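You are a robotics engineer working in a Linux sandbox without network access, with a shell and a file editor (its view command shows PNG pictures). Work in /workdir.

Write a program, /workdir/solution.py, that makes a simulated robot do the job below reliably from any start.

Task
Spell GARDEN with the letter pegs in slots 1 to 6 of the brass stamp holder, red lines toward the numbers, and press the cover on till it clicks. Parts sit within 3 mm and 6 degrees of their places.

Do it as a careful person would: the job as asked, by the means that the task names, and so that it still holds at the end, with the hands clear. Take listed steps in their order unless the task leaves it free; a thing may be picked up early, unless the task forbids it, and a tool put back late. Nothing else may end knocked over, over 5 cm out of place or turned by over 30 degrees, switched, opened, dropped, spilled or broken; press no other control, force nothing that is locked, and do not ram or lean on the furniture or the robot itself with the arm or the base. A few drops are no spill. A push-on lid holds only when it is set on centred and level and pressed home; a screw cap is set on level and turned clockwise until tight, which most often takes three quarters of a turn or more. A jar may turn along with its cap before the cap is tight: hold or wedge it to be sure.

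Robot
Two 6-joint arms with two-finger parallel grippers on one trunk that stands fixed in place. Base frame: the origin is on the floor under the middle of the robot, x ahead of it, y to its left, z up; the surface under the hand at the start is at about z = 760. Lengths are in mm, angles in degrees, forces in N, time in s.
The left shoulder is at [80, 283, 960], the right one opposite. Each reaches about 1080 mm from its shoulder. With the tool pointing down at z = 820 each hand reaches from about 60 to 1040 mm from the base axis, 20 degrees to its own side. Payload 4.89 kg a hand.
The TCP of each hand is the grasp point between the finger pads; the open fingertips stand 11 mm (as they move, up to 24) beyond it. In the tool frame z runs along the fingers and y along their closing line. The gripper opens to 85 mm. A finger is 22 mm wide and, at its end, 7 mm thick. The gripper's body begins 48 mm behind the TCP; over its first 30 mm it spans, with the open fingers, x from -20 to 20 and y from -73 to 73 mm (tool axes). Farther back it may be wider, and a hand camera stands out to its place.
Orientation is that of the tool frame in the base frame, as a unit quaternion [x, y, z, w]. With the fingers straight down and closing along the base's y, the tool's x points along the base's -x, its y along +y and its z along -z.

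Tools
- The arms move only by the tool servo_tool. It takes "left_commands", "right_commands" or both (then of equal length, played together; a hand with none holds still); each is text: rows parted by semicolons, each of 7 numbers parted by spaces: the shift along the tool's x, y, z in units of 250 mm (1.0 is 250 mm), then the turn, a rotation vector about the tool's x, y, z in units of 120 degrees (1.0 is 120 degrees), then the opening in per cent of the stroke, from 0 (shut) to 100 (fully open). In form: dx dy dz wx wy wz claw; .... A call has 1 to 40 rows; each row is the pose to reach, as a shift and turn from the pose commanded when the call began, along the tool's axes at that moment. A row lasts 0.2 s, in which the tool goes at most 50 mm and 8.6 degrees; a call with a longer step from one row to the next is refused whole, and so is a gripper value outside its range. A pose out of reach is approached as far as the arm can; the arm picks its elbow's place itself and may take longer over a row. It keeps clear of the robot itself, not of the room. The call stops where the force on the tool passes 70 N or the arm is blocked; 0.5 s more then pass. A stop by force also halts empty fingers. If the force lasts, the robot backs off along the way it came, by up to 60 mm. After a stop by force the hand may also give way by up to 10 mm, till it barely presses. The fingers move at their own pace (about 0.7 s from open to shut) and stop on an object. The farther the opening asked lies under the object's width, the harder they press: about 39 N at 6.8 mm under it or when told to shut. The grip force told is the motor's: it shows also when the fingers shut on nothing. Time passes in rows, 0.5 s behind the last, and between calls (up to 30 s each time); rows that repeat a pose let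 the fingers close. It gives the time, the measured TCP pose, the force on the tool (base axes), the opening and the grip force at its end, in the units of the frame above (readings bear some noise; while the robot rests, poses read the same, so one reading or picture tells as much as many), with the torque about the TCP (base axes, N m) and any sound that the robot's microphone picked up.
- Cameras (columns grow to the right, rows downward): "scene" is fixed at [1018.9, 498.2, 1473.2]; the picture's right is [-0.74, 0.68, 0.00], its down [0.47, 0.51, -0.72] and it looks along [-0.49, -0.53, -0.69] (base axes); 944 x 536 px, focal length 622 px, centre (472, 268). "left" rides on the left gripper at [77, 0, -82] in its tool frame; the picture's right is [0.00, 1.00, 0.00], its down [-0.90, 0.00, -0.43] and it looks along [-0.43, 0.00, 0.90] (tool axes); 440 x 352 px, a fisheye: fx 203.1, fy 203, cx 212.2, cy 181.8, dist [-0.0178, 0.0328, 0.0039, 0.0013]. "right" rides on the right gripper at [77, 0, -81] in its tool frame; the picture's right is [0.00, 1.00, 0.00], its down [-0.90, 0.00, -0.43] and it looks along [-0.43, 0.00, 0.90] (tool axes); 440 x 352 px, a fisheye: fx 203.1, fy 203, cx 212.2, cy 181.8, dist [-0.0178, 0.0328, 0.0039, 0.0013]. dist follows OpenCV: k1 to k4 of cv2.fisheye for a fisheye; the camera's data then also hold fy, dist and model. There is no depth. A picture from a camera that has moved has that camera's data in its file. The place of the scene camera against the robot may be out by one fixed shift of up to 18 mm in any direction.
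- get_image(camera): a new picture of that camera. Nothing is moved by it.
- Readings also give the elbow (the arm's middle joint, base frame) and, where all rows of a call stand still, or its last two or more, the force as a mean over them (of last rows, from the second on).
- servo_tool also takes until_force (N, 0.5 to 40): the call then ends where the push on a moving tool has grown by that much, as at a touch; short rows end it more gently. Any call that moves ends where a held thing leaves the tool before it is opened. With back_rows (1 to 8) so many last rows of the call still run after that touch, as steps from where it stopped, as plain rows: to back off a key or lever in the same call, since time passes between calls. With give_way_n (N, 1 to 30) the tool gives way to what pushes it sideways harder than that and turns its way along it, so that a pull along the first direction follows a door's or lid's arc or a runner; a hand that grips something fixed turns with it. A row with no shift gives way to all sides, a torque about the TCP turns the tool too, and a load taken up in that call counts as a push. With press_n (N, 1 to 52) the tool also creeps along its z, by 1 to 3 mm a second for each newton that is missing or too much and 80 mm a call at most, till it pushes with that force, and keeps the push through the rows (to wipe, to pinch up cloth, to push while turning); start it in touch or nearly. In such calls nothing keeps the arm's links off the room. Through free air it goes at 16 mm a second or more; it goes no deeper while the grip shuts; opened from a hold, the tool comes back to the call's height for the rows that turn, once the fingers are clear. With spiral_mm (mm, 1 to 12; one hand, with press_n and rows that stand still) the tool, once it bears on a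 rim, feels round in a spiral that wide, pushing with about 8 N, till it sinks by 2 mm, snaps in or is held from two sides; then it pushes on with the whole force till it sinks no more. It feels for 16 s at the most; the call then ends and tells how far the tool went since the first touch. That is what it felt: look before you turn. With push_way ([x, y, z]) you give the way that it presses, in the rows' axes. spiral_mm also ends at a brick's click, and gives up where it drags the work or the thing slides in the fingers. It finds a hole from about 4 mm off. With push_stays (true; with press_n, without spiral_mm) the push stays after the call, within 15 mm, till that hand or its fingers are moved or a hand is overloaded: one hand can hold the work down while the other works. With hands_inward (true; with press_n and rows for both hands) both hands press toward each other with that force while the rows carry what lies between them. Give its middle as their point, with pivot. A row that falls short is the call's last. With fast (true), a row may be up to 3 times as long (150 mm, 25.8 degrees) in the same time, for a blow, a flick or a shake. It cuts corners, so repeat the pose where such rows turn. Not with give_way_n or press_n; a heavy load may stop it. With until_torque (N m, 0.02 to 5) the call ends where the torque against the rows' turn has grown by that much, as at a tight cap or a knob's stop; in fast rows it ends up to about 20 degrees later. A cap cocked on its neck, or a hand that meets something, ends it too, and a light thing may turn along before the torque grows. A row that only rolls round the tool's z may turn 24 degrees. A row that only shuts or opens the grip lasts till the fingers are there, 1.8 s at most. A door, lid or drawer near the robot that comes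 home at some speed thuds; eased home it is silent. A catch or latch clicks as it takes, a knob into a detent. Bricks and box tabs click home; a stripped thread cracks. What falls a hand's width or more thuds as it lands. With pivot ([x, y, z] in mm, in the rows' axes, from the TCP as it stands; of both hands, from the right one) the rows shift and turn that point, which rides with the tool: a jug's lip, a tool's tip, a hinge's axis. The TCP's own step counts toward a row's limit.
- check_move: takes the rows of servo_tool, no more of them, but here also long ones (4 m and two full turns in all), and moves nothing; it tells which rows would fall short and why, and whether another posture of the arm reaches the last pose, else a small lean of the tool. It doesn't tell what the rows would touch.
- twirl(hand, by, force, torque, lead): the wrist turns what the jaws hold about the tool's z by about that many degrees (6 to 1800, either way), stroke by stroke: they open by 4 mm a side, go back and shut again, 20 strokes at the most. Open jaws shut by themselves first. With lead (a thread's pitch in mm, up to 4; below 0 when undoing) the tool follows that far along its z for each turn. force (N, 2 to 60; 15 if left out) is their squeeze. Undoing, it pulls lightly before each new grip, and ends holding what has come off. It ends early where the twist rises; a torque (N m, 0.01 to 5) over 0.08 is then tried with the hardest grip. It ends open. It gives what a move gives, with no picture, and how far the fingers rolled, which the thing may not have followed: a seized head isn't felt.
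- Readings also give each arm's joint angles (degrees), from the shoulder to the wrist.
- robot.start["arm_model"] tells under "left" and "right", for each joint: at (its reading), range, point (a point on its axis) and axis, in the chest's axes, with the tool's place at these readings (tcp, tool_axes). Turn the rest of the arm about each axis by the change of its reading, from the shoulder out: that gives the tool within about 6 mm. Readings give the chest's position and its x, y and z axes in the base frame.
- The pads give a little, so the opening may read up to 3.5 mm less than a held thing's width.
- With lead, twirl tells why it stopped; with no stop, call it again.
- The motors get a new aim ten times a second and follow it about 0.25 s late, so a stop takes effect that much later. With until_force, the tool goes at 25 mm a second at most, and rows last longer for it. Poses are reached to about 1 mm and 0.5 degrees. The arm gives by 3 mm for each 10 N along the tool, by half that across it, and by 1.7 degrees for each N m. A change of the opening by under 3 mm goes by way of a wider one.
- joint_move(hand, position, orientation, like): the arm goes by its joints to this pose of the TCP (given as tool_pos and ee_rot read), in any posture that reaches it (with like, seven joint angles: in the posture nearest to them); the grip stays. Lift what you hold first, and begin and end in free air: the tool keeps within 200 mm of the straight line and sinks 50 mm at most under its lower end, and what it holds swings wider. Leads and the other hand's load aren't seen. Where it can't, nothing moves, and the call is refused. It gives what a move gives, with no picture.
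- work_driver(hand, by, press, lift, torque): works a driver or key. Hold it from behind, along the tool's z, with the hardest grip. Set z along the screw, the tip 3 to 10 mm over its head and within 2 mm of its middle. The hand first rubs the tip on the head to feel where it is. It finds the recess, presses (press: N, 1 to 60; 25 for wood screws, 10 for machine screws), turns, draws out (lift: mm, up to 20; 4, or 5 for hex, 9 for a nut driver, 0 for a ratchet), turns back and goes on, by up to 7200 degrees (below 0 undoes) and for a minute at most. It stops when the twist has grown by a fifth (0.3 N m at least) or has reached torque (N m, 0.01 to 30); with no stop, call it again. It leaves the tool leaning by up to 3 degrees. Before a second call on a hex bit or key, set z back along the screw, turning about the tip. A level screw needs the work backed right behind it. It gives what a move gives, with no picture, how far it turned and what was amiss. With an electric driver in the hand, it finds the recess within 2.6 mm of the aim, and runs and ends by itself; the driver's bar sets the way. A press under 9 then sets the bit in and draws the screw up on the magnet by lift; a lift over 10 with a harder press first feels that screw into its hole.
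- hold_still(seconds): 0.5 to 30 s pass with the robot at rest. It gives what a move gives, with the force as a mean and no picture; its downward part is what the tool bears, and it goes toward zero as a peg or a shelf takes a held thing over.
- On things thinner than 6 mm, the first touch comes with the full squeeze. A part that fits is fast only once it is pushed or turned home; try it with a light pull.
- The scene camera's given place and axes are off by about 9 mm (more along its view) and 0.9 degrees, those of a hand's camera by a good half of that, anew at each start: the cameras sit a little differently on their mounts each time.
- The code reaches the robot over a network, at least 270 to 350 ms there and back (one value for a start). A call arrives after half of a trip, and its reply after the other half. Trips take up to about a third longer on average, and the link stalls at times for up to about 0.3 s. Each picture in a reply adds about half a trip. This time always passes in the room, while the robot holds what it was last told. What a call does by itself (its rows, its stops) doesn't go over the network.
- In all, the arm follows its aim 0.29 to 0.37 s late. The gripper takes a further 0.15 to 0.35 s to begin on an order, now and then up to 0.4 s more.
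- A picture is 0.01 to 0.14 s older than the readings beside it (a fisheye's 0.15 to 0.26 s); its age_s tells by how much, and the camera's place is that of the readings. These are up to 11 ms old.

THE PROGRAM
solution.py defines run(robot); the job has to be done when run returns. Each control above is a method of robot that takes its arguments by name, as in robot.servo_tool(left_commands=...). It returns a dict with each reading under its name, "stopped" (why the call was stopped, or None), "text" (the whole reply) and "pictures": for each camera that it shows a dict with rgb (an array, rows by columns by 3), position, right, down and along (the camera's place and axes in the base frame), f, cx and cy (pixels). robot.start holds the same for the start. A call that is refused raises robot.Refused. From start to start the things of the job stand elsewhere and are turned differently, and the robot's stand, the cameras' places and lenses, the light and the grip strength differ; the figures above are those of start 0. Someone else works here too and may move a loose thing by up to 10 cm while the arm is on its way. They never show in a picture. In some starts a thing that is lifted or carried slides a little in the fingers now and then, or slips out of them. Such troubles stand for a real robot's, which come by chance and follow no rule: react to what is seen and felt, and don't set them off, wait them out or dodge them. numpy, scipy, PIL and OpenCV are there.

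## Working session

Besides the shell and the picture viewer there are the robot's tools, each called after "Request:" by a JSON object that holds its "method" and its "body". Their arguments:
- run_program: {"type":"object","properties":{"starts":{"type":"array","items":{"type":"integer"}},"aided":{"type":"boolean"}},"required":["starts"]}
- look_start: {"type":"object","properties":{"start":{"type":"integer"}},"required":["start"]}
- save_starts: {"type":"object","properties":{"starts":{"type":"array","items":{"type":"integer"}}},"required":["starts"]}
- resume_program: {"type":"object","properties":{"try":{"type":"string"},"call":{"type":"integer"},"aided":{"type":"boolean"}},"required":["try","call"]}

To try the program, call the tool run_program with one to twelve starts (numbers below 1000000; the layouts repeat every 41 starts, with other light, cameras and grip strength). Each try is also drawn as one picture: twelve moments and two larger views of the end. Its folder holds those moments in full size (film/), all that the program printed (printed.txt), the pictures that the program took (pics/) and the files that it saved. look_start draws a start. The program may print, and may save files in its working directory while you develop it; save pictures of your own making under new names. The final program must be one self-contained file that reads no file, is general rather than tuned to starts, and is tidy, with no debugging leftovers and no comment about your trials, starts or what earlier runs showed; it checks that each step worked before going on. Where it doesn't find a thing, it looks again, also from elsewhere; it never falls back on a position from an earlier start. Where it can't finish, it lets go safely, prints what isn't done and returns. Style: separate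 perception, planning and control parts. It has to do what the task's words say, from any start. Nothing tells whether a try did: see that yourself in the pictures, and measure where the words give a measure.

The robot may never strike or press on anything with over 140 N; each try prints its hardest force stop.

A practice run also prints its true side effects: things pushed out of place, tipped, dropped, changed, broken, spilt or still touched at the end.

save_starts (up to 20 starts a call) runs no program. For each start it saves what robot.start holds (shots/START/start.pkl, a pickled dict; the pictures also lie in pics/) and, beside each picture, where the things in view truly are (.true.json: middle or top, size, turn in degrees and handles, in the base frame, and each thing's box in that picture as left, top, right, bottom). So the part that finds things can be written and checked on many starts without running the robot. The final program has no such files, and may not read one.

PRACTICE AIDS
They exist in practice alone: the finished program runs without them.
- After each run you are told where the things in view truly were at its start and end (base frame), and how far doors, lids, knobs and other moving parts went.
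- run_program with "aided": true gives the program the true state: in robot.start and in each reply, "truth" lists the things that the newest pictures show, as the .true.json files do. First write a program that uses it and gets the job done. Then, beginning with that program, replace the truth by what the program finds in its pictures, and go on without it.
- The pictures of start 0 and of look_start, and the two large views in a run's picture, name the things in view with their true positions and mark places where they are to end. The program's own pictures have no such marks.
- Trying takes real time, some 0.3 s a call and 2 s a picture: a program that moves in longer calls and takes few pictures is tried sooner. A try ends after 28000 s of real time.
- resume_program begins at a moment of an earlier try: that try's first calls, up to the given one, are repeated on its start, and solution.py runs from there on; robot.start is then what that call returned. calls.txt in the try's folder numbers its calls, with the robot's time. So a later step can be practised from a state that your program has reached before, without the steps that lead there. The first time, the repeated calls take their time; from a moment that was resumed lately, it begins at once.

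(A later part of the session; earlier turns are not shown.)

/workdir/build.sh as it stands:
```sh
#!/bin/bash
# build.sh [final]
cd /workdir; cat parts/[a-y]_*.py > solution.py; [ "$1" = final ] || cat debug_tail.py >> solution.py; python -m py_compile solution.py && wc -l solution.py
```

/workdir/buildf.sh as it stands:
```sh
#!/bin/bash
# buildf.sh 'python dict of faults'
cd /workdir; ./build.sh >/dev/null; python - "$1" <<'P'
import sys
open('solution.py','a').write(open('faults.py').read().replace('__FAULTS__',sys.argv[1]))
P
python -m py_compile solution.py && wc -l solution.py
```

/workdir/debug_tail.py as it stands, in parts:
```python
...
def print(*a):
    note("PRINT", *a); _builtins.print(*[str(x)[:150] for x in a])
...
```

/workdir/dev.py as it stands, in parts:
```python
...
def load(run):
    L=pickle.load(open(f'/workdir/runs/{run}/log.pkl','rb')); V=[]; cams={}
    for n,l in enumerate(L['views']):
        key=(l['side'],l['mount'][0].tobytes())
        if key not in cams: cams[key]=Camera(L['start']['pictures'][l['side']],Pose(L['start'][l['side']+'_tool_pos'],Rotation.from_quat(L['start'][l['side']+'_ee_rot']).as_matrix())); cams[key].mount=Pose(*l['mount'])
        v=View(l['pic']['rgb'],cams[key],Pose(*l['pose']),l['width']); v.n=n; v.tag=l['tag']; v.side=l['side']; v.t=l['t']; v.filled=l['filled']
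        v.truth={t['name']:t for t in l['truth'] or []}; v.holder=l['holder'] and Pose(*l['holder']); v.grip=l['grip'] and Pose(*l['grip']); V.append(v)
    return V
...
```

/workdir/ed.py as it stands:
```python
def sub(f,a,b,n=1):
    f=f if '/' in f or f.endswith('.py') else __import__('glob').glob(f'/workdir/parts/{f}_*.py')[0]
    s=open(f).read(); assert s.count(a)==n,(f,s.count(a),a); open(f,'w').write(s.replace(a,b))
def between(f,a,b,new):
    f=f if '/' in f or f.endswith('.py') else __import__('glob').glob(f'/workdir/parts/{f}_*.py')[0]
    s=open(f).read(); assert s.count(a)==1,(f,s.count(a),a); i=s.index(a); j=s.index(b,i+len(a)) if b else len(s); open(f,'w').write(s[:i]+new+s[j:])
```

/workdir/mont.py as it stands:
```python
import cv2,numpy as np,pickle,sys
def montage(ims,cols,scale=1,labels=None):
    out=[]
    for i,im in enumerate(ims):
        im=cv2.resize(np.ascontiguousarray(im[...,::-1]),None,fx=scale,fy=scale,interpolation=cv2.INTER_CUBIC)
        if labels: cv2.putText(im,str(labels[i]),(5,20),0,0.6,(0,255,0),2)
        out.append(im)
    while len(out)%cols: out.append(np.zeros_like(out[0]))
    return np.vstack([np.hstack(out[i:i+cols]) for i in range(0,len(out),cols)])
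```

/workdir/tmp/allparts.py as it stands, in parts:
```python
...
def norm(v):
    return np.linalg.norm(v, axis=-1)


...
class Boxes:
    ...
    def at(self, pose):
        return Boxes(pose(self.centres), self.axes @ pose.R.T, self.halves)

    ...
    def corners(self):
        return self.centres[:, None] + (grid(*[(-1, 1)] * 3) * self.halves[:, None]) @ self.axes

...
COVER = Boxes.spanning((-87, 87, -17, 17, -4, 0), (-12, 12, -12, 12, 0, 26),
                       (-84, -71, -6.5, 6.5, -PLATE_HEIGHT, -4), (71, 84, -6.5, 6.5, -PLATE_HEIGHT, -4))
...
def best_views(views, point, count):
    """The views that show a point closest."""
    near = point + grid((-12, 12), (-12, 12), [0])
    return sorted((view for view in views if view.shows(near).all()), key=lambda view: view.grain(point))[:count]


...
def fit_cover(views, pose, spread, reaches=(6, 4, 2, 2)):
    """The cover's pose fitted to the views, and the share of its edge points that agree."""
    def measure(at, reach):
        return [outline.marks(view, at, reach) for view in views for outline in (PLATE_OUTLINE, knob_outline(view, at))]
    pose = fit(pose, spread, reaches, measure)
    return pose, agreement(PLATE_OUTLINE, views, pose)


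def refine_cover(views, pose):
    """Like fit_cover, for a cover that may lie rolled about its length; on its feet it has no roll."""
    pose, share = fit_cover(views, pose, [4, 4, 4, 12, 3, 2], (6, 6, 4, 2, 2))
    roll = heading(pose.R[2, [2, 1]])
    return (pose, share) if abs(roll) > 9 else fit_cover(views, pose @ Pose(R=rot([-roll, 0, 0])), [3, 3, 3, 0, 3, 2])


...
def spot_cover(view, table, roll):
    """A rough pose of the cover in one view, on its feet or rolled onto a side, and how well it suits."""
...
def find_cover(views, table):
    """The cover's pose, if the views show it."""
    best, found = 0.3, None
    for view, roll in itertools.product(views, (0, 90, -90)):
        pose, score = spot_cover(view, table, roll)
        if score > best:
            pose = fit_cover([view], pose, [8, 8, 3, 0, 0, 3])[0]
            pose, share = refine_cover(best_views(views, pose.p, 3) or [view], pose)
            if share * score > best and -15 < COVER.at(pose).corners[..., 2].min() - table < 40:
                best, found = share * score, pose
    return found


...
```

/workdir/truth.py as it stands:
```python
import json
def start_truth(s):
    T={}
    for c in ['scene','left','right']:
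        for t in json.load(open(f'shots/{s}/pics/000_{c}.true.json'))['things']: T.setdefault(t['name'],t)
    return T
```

View /workdir/tmp/a.png

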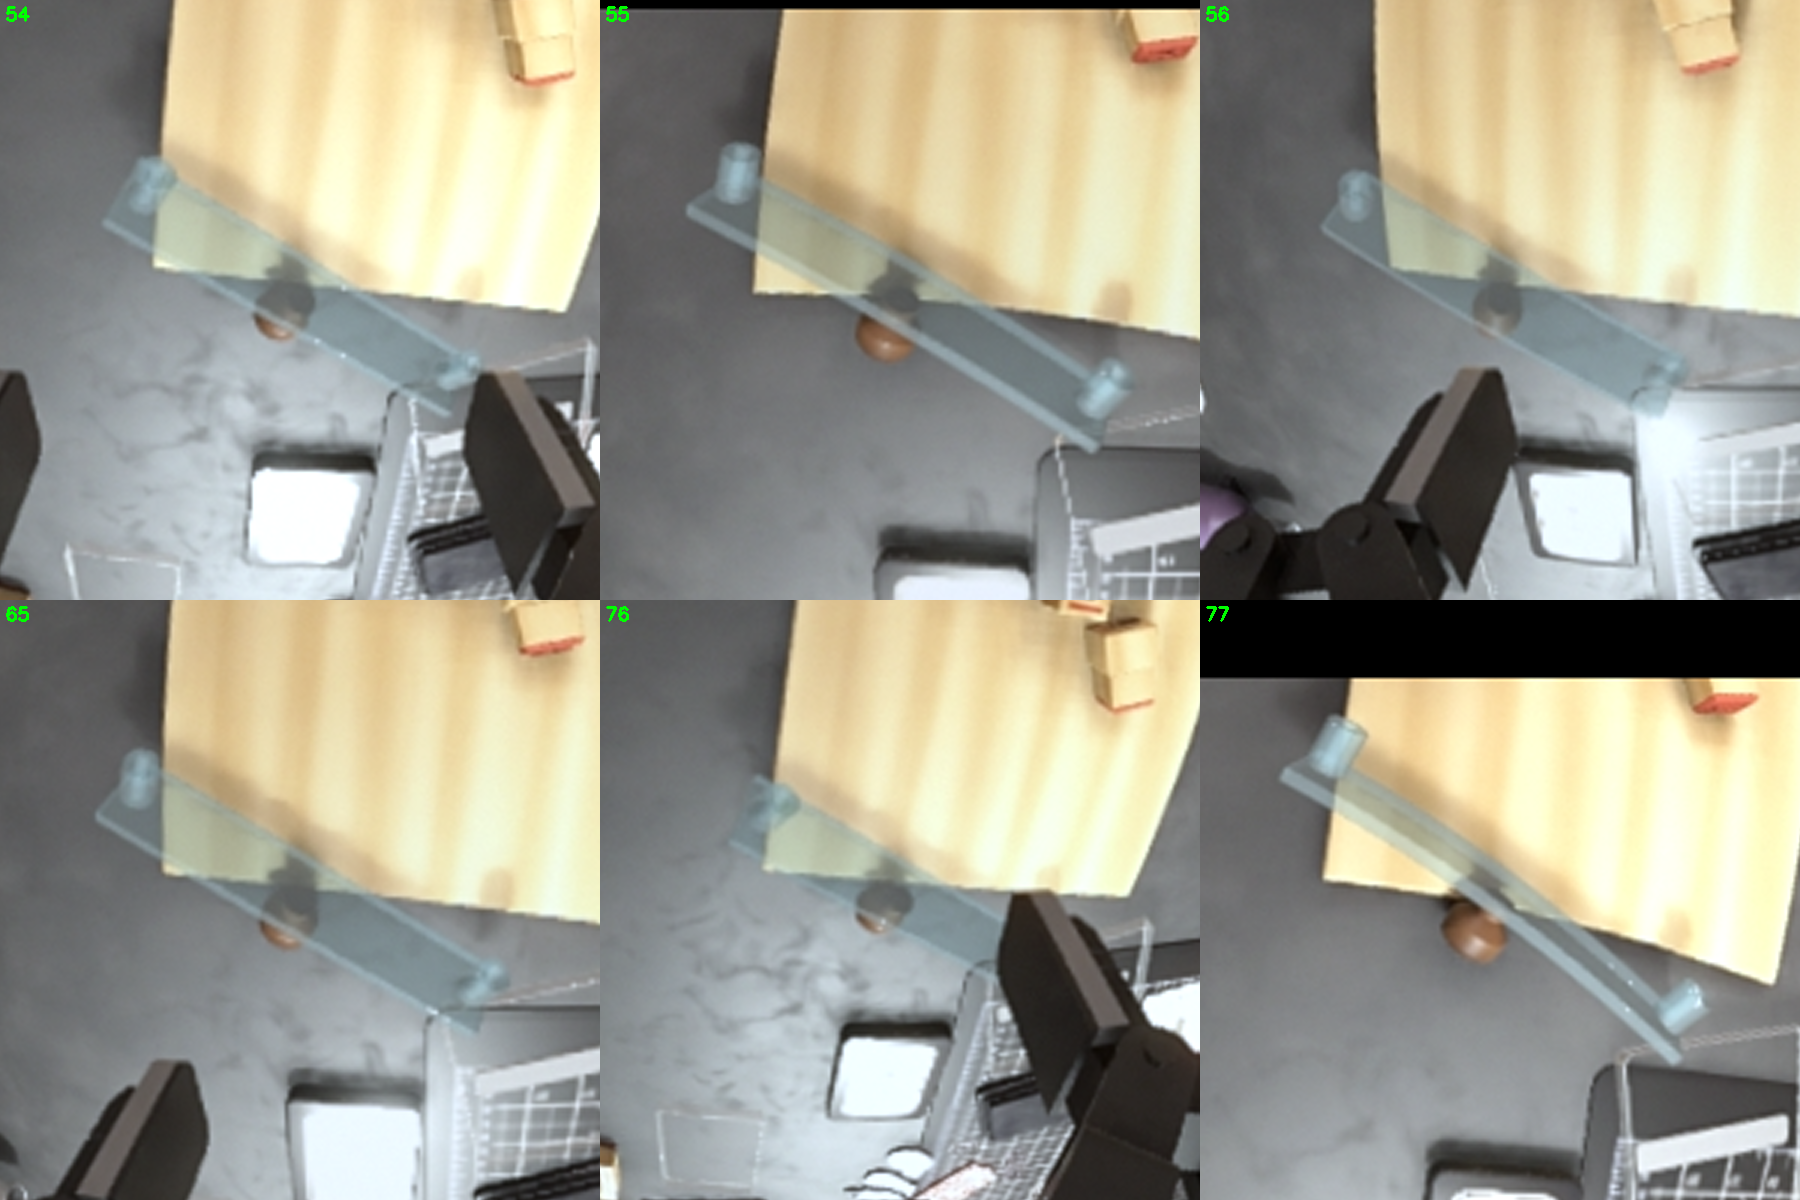

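```bash
cd /workdir && cat > t47.py <<'E'
from dev import *
V=load('016_start29')
for ns in ((54,55,56),(63,64,65,66,67),(74,75,76,77)):
    W=[V[n] for n in ns]
    for v,roll in itertools.product(W,(0,90,-90,125,-125,160,-160)):
        pose,score=spot_cover(v,760,roll)
        near=norm(pose.p[:2]-[709,-289])
        if score>.15:
            p0=pose; pose=fit_cover([v],pose,[8,8,3,0,0,3])[0]; pose,share=refine_cover(best_views(W,pose.p,3) or [v],pose)
            print(v.n,roll,'near %.0f score %.2f share %.2f'%(near,score,share),pose.p,'tilt %.0f'%np.degrees(np.arccos(pose.R[2,2])),'%.0f'%(COVER.at(pose).corners[...,2].min()-760))
E
python t47.py
```

```text
54 90 near 4 score 0.18 share 0.54 [ 699.56 -282.44  787.94] tilt 87 11
54 -90 near 249 score 0.16 share 0.40 [ 495.52 -413.08  793.85] tilt 93 -1
54 125 near 285 score 0.18 share 0.00 [ 458.47 -425.1   788.74] tilt 125 4
54 160 near 9 score 0.15 share 0.31 [ 717.25 -293.95  785.01] tilt 161 -5
55 0 near 17 score 0.36 share 0.42 [ 724.58 -293.46  772.75] tilt 21 -13
55 90 near 2 score 0.51 share 0.20 [ 707.25 -289.52  777.35] tilt 87 -25
55 -90 near 34 score 0.38 share 0.07 [ 734.54 -296.08  771.3 ] tilt 73 -18
55 125 near 2 score 0.52 share 0.84 [ 707.73 -288.23  781.96] tilt 125 -3
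55 -125 near 27 score 0.40 share 0.12 [ 739.72 -298.05  782.74] tilt 130 -4
55 160 near 12 score 0.45 share 0.25 [ 724.89 -290.69  801.09] tilt 152 4
55 -160 near 20 score 0.43 share 0.21 [ 722.07 -297.69  798.07] tilt 157 9
56 0 near 227 score 0.15 share 0.33 [ 490.82 -335.21  787.08] tilt 0 3
56 90 near 253 score 0.24 share 0.00 [ 456.51 -294.82  778.54] tilt 91 2
56 -90 near 214 score 0.27 share 0.28 [ 499.45 -296.01  791.88] tilt 103 7
56 125 near 250 score 0.24 share 0.00 [ 457.99 -295.19  786.67] tilt 125 2
56 -125 near 225 score 0.19 share 0.08 [ 482.36 -286.31  785.7 ] tilt 116 3
56 160 near 236 score 0.20 share 0.24 [ 464.87 -321.82  792.74] tilt 165 4
56 -160 near 233 score 0.19 share 0.08 [ 473.89 -283.67  793.81] tilt 140 5
63 0 near 471 score 0.19 share 0.09 [461.65 113.93 784.86] tilt 11 -0
63 90 near 268 score 0.22 share 0.06 [ 453.4  -219.24  771.18] tilt 105 -12
63 -90 near 244 score 0.42 share 0.49 [ 472.57 -200.52  786.28] tilt 86 -15
63 125 near 500 score 0.21 share 0.10 [450.84 135.85 782.62] tilt 88 5
63 -125 near 246 score 0.42 share 0.57 [ 489.88 -207.36  801.6 ] tilt 159 12
63 160 near 517 score 0.26 share 0.15 [458.92 163.15 787.36] tilt 167 -2
63 -160 near 521 score 0.26 share 0.12 [460.31 154.24 789.79] tilt 160 -0
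64 0 near 28 score 0.35 share 0.21 [ 728.86 -290.7   779.67] tilt 9 -5
64 90 near 240 score 0.37 share 0.12 [668.93 -56.98 776.76] tilt 61 -2
64 -90 near 390 score 0.32 share 0.16 [865.93  54.26 791.59] tilt 84 -13
64 125 near 242 score 0.39 share 0.09 [677.99 -55.31 781.83] tilt 125 -4
64 -125 near 389 score 0.30 share 0.19 [864.72  58.1  790.42] tilt 119 6
64 160 near 238 score 0.37 share 0.08 [672.84 -48.77 790.47] tilt 138 3
64 -160 near 238 score 0.29 share 0.16 [691.46 -50.64 779.54] tilt 142 -10
65 0 near 3 score 0.17 share 0.57 [ 710.49 -292.1   773.34] tilt 0 -11
65 90 near 4 score 0.21 share 0.65 [ 708.09 -289.56  780.84] tilt 115 -1
65 -90 near 138 score 0.16 share 0.28 [ 623.65 -186.04  782.17] tilt 106 3
65 125 near 1 score 0.20 share 0.87 [ 707.18 -288.62  782.87] tilt 126 -2
65 -125 near 28 score 0.15 share 0.10 [ 726.6  -296.67  780.05] tilt 125 -5
65 160 near 199 score 0.20 share 0.54 [ 487.91 -283.81  793.18] tilt 139 4
65 -160 near 189 score 0.17 share 0.02 [ 512.76 -287.25  795.95] tilt 150 7
66 0 near 252 score 0.18 share 0.09 [ 462.38 -311.93  788.03] tilt 1 2
66 90 near 281 score 0.20 share 0.31 [ 437.22 -357.88  780.24] tilt 95 0
66 -90 near 472 score 0.35 share 0.47 [ 473.25 -697.87  784.85] tilt 87 3
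66 125 near 271 score 0.21 share 0.15 [ 441.25 -353.26  773.65] tilt 127 -16
66 -125 near 472 score 0.34 share 0.48 [ 473.28 -699.01  783.82] tilt 88 5
66 160 near 275 score 0.22 share 0.17 [ 440.55 -382.25  793.4 ] tilt 134 6
66 -160 near 342 score 0.22 share 0.00 [ 475.16 -552.77  797.64] tilt 162 9
67 0 near 30 score 0.32 share 0.15 [ 723.16 -320.87  791.67] tilt 34 0
67 90 near 6 score 0.63 share 0.43 [ 697.35 -279.35  755.42] tilt 105 -23
67 -90 near 29 score 0.45 share 0.13 [ 721.8  -297.61  772.  ] tilt 84 -16
67 125 near 4 score 0.66 share 0.87 [ 707.16 -288.65  782.85] tilt 126 -2
67 -125 near 25 score 0.52 share 0.14 [ 728.93 -299.51  785.95] tilt 130 -2
67 160 near 2 score 0.57 share 0.51 [ 702.61 -283.43  790.2 ] tilt 162 2
67 -160 near 19 score 0.52 share 0.13 [ 719.41 -295.64  791.06] tilt 171 3
74 0 near 377 score 0.29 share 0.15 [837.12  72.62 781.66] tilt 28 -4
74 90 near 3 score 0.37 share 0.52 [ 707.11 -280.    784.81] tilt 103 7
74 -90 near 419 score 0.39 share 0.19 [853.17  96.24 782.87] tilt 90 4
74 125 near 408 score 0.39 share 0.16 [834.16  85.34 792.26] tilt 123 8
74 -125 near 417 score 0.38 share 0.13 [865.25 102.58 779.19] tilt 109 -10
74 160 near 409 score 0.34 share 0.20 [846.39 108.69 785.81] tilt 161 -3
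74 -160 near 411 score 0.37 share 0.23 [838.48  82.41 811.26] tilt 164 22
75 0 near 273 score 0.25 share 0.07 [ 469.92 -141.39  776.98] tilt 2 -10
75 90 near 443 score 0.28 share 0.00 [422.66  50.35 779.38] tilt 90 2
75 -90 near 235 score 0.38 share 0.46 [ 488.06 -221.89  787.15] tilt 106 8
75 125 near 441 score 0.28 share 0.00 [426.04  50.38 789.73] tilt 125 5
75 -125 near 263 score 0.31 share 0.52 [ 499.77 -152.85  800.1 ] tilt 156 11
75 160 near 436 score 0.28 share 0.00 [430.87  46.84 792.78] tilt 157 4
75 -160 near 277 score 0.28 share 0.06 [ 472.08 -141.42  812.12] tilt 165 23
76 0 near 255 score 0.23 share 0.03 [ 473.51 -380.2   792.87] tilt 2 6
76 90 near 262 score 0.27 share 0.21 [ 466.66 -339.53  781.8 ] tilt 69 3
76 -90 near 230 score 0.36 share 0.44 [ 485.56 -347.77  781.44] tilt 103 -7
76 125 near 257 score 0.28 share 0.17 [ 453.95 -343.4   788.61] tilt 135 1
76 -125 near 276 score 0.31 share 0.09 [ 473.68 -139.63  792.8 ] tilt 128 5
76 160 near 257 score 0.28 share 0.03 [ 452.58 -361.36  795.88] tilt 162 7
76 -160 near 280 score 0.29 share 0.14 [ 468.28 -136.85  777.14] tilt 160 -12
77 0 near 20 score 0.39 share 0.18 [ 726.4  -296.63  779.34] tilt 6 -14
77 90 near 3 score 0.63 share 0.30 [ 707.9  -288.17  780.33] tilt 102 3
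77 -90 near 30 score 0.44 share 0.08 [ 732.24 -295.38  768.  ] tilt 80 -16
77 125 near 0 score 0.64 share 0.81 [ 707.37 -288.34  782.67] tilt 126 -2
77 -125 near 24 score 0.50 share 0.13 [ 727.   -299.66  797.41] tilt 128 11
77 160 near 4 score 0.55 share 0.20 [ 715.44 -292.93  791.12] tilt 164 2
77 -160 near 19 score 0.56 share 0.15 [ 726.7  -296.35  786.04] tilt 157 -3
```

```bash
cd /workdir && python - <<'E'
from ed import *
sub('d','itertools.product(views, (0, 90, -90))','itertools.product(views, (0, 90, -90, 120, -120))')
E
./buildf.sh '{"only_cover":9,"cover":[("moving",1,[0,170,0],[0,0,20]),("side",40,[0,0,0],[-50,0,0]),("side",45,[0,0,0],[55,0,0]),("holder",70,[0,25,0],[0,0,10])]}'
```

```text
2043 solution.py
```

Request:
{"method": "run_program", "body": {"starts": [29,46], "aided": true}}

```text
start 29: the program ran to its end; ended at 995 s after 360 calls; force stops 0; side effects: none; picture: runs/020_start29/film.png
truly, at the start (base frame, mm): stamp holder middle [668.0, 4.0, 777.0], turned -78.0 degrees; letter g peg middle [533.0, 228.0, 786.0], turned -126.0 degrees; letter a peg middle [539.0, 107.0, 778.0], turned -59.0 degrees; letter r peg middle [627.0, -191.0, 786.0], turned 24.0 degrees; letter d peg middle [596.0, 331.0, 786.0], turned 49.0 degrees; letter e peg middle [569.0, 295.0, 786.0], turned -150.0 degrees; letter n peg middle [528.0, -279.0, 786.0], turned 41.0 degrees; clear cover middle [698.0, -319.0, 789.0], turned 153.0 degrees; letter t peg middle [627.0, 302.0, 786.0], turned -11.0 degrees; letter s peg middle [686.0, 263.0, 786.0], turned 170.0 degrees; first letter board middle [629.0, 270.0, 764.0], turned -95.0 degrees; letter b peg middle [559.0, -235.0, 786.0], turned 86.0 degrees; second letter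 board middle [614.0, -241.0, 764.0], turned -97.0 degrees; square acrylic block middle [802.0, -172.0, 770.0], turned -77.0 degrees; long lettering stamp middle [802.0, -172.0, 764.0], turned 103.0 degrees; ink pad lid middle [864.0, -278.0, 766.0], turned -4.0 degrees
truly, at the end (base frame, mm): stamp holder middle [668.0, 4.0, 777.0], turned -78.0 degrees; letter g peg middle [533.0, 228.0, 786.0], turned -126.0 degrees; letter a peg middle [539.0, 107.0, 778.0], turned -59.0 degrees; letter r peg middle [641.0, -194.0, 778.0], turned 4.0 degrees; letter d peg middle [596.0, 331.0, 786.0], turned 49.0 degrees; letter e peg middle [569.0, 295.0, 786.0], turned -150.0 degrees; letter n peg middle [528.0, -279.0, 786.0], turned 41.0 degrees; clear cover middle [671.0, 4.0, 805.0], turned 103.0 degrees; letter t peg middle [627.0, 302.0, 786.0], turned -11.0 degrees; letter b peg middle [559.0, -234.0, 786.0], turned 86.0 degrees; first letter board middle [629.0, 270.0, 764.0], turned -95.0 degrees; white tag middle [790.0, -610.0, 760.0], turned -96.0 degrees; letter s peg middle [686.0, 263.0, 786.0], turned 170.0 degrees; second letter board middle [614.0, -241.0, 764.0], turned -97.0 degrees
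truly, parts that move: heat tool switch slides from 0 (shut) to 12 (open) mm: 0 at the start, 0 to 0 on the way, 0 at the end
set_cover: the right hand lost what it held (on purpose)
set_cover: the right hand lost what it held (on purpose)
set_cover: the right hand lost what it held
set_cover: the right hand lost what it held (on purpose)
set_cover: the cover does not come to stand
set_cover: the right hand lost what it held (on purpose)
set_cover: the right hand lost what it held
Not done: G is not in slot 1; A is not in slot 2; R is not in slot 3; D is not in slot 4; E is not in slot 5; N is not in slot 6

start 46: the program ran to its end; ended at 554 s after 197 calls; force stops 0; side effects: none; picture: runs/020_start46/film.png
truly, at the start (base frame, mm): stamp holder middle [626.0, 80.0, 777.0], turned -168.0 degrees; letter g peg middle [730.0, 366.0, 786.0], turned -154.0 degrees; letter a peg middle [629.0, 289.0, 786.0], turned 95.0 degrees; letter r peg middle [610.0, -156.0, 786.0], turned -142.0 degrees; letter d peg middle [508.0, 163.0, 773.0], turned 164.0 degrees; letter e peg middle [632.0, 381.0, 786.0], turned -5.0 degrees; letter n peg middle [523.0, -118.0, 786.0], turned 3.0 degrees; clear cover middle [643.0, -272.0, 789.0], turned 94.0 degrees; letter b peg middle [554.0, -212.0, 786.0], turned 106.0 degrees; second letter board middle [607.0, -200.0, 764.0], turned -77.0 degrees; letter t peg middle [625.0, 339.0, 786.0], turned -11.0 degrees; letter s peg middle [685.0, 300.0, 786.0], turned 170.0 degrees; square acrylic block middle [802.0, -122.0, 770.0], turned -77.0 degrees; long lettering stamp middle [802.0, -122.0, 764.0], turned 103.0 degrees; first letter board middle [628.0, 307.0, 764.0], turned -95.0 degrees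; ink pad lid middle [864.0, -228.0, 766.0], turned -4.0 degrees
truly, at the end (base frame, mm): stamp holder middle [626.0, 80.0, 777.0], turned -168.0 degrees; letter g peg middle [730.0, 366.0, 786.0], turned -154.0 degrees; letter a peg middle [629.0, 289.0, 786.0], turned 95.0 degrees; letter r peg middle [610.0, -156.0, 786.0], turned -142.0 degrees; letter d peg middle [508.0, 163.0, 773.0], turned 164.0 degrees; letter e peg middle [632.0, 381.0, 786.0], turned -5.0 degrees; letter n peg middle [522.0, -118.0, 786.0], turned 3.0 degrees; clear cover middle [658.0, 33.0, 777.0], turned -177.0 degrees; letter t peg middle [625.0, 339.0, 786.0], turned -11.0 degrees; first letter board middle [628.0, 307.0, 764.0], turned -95.0 degrees; letter s peg middle [685.0, 300.0, 786.0], turned 170.0 degrees; white tag middle [790.0, -560.0, 760.0], turned -96.0 degrees; letter b peg middle [554.0, -212.0, 786.0], turned 106.0 degrees; second letter board middle [607.0, -200.0, 764.0], turned -77.0 degrees; heat tool switch middle [910.0, -571.0, 820.0], slid to 0.0 (shut 0.0, open 12.0)
truly, parts that move: heat tool switch slides from 0 (shut) to 12 (open) mm: 0 at the start, 0 to 0 on the way, 0 at the end
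set_cover: the right hand lost what it held (on purpose)
set_cover: the right hand lost what it held (on purpose)
set_cover: the right hand lost what it held (on purpose)
set_cover: the cover lies where no hand can take it
set_cover: the cover lies where no hand can take it
set_cover: the cover lies where no hand can take it
set_cover: a finger met something
set_cover: the cover lies where no hand can take it
set_cover: the cover lies where no hand can take it
Not done: G is not in slot 1; A is not in slot 2; R is not in slot 3; D is not in slot 4; E is not in slot 5; N is not in slot 6; the cover is not on
```

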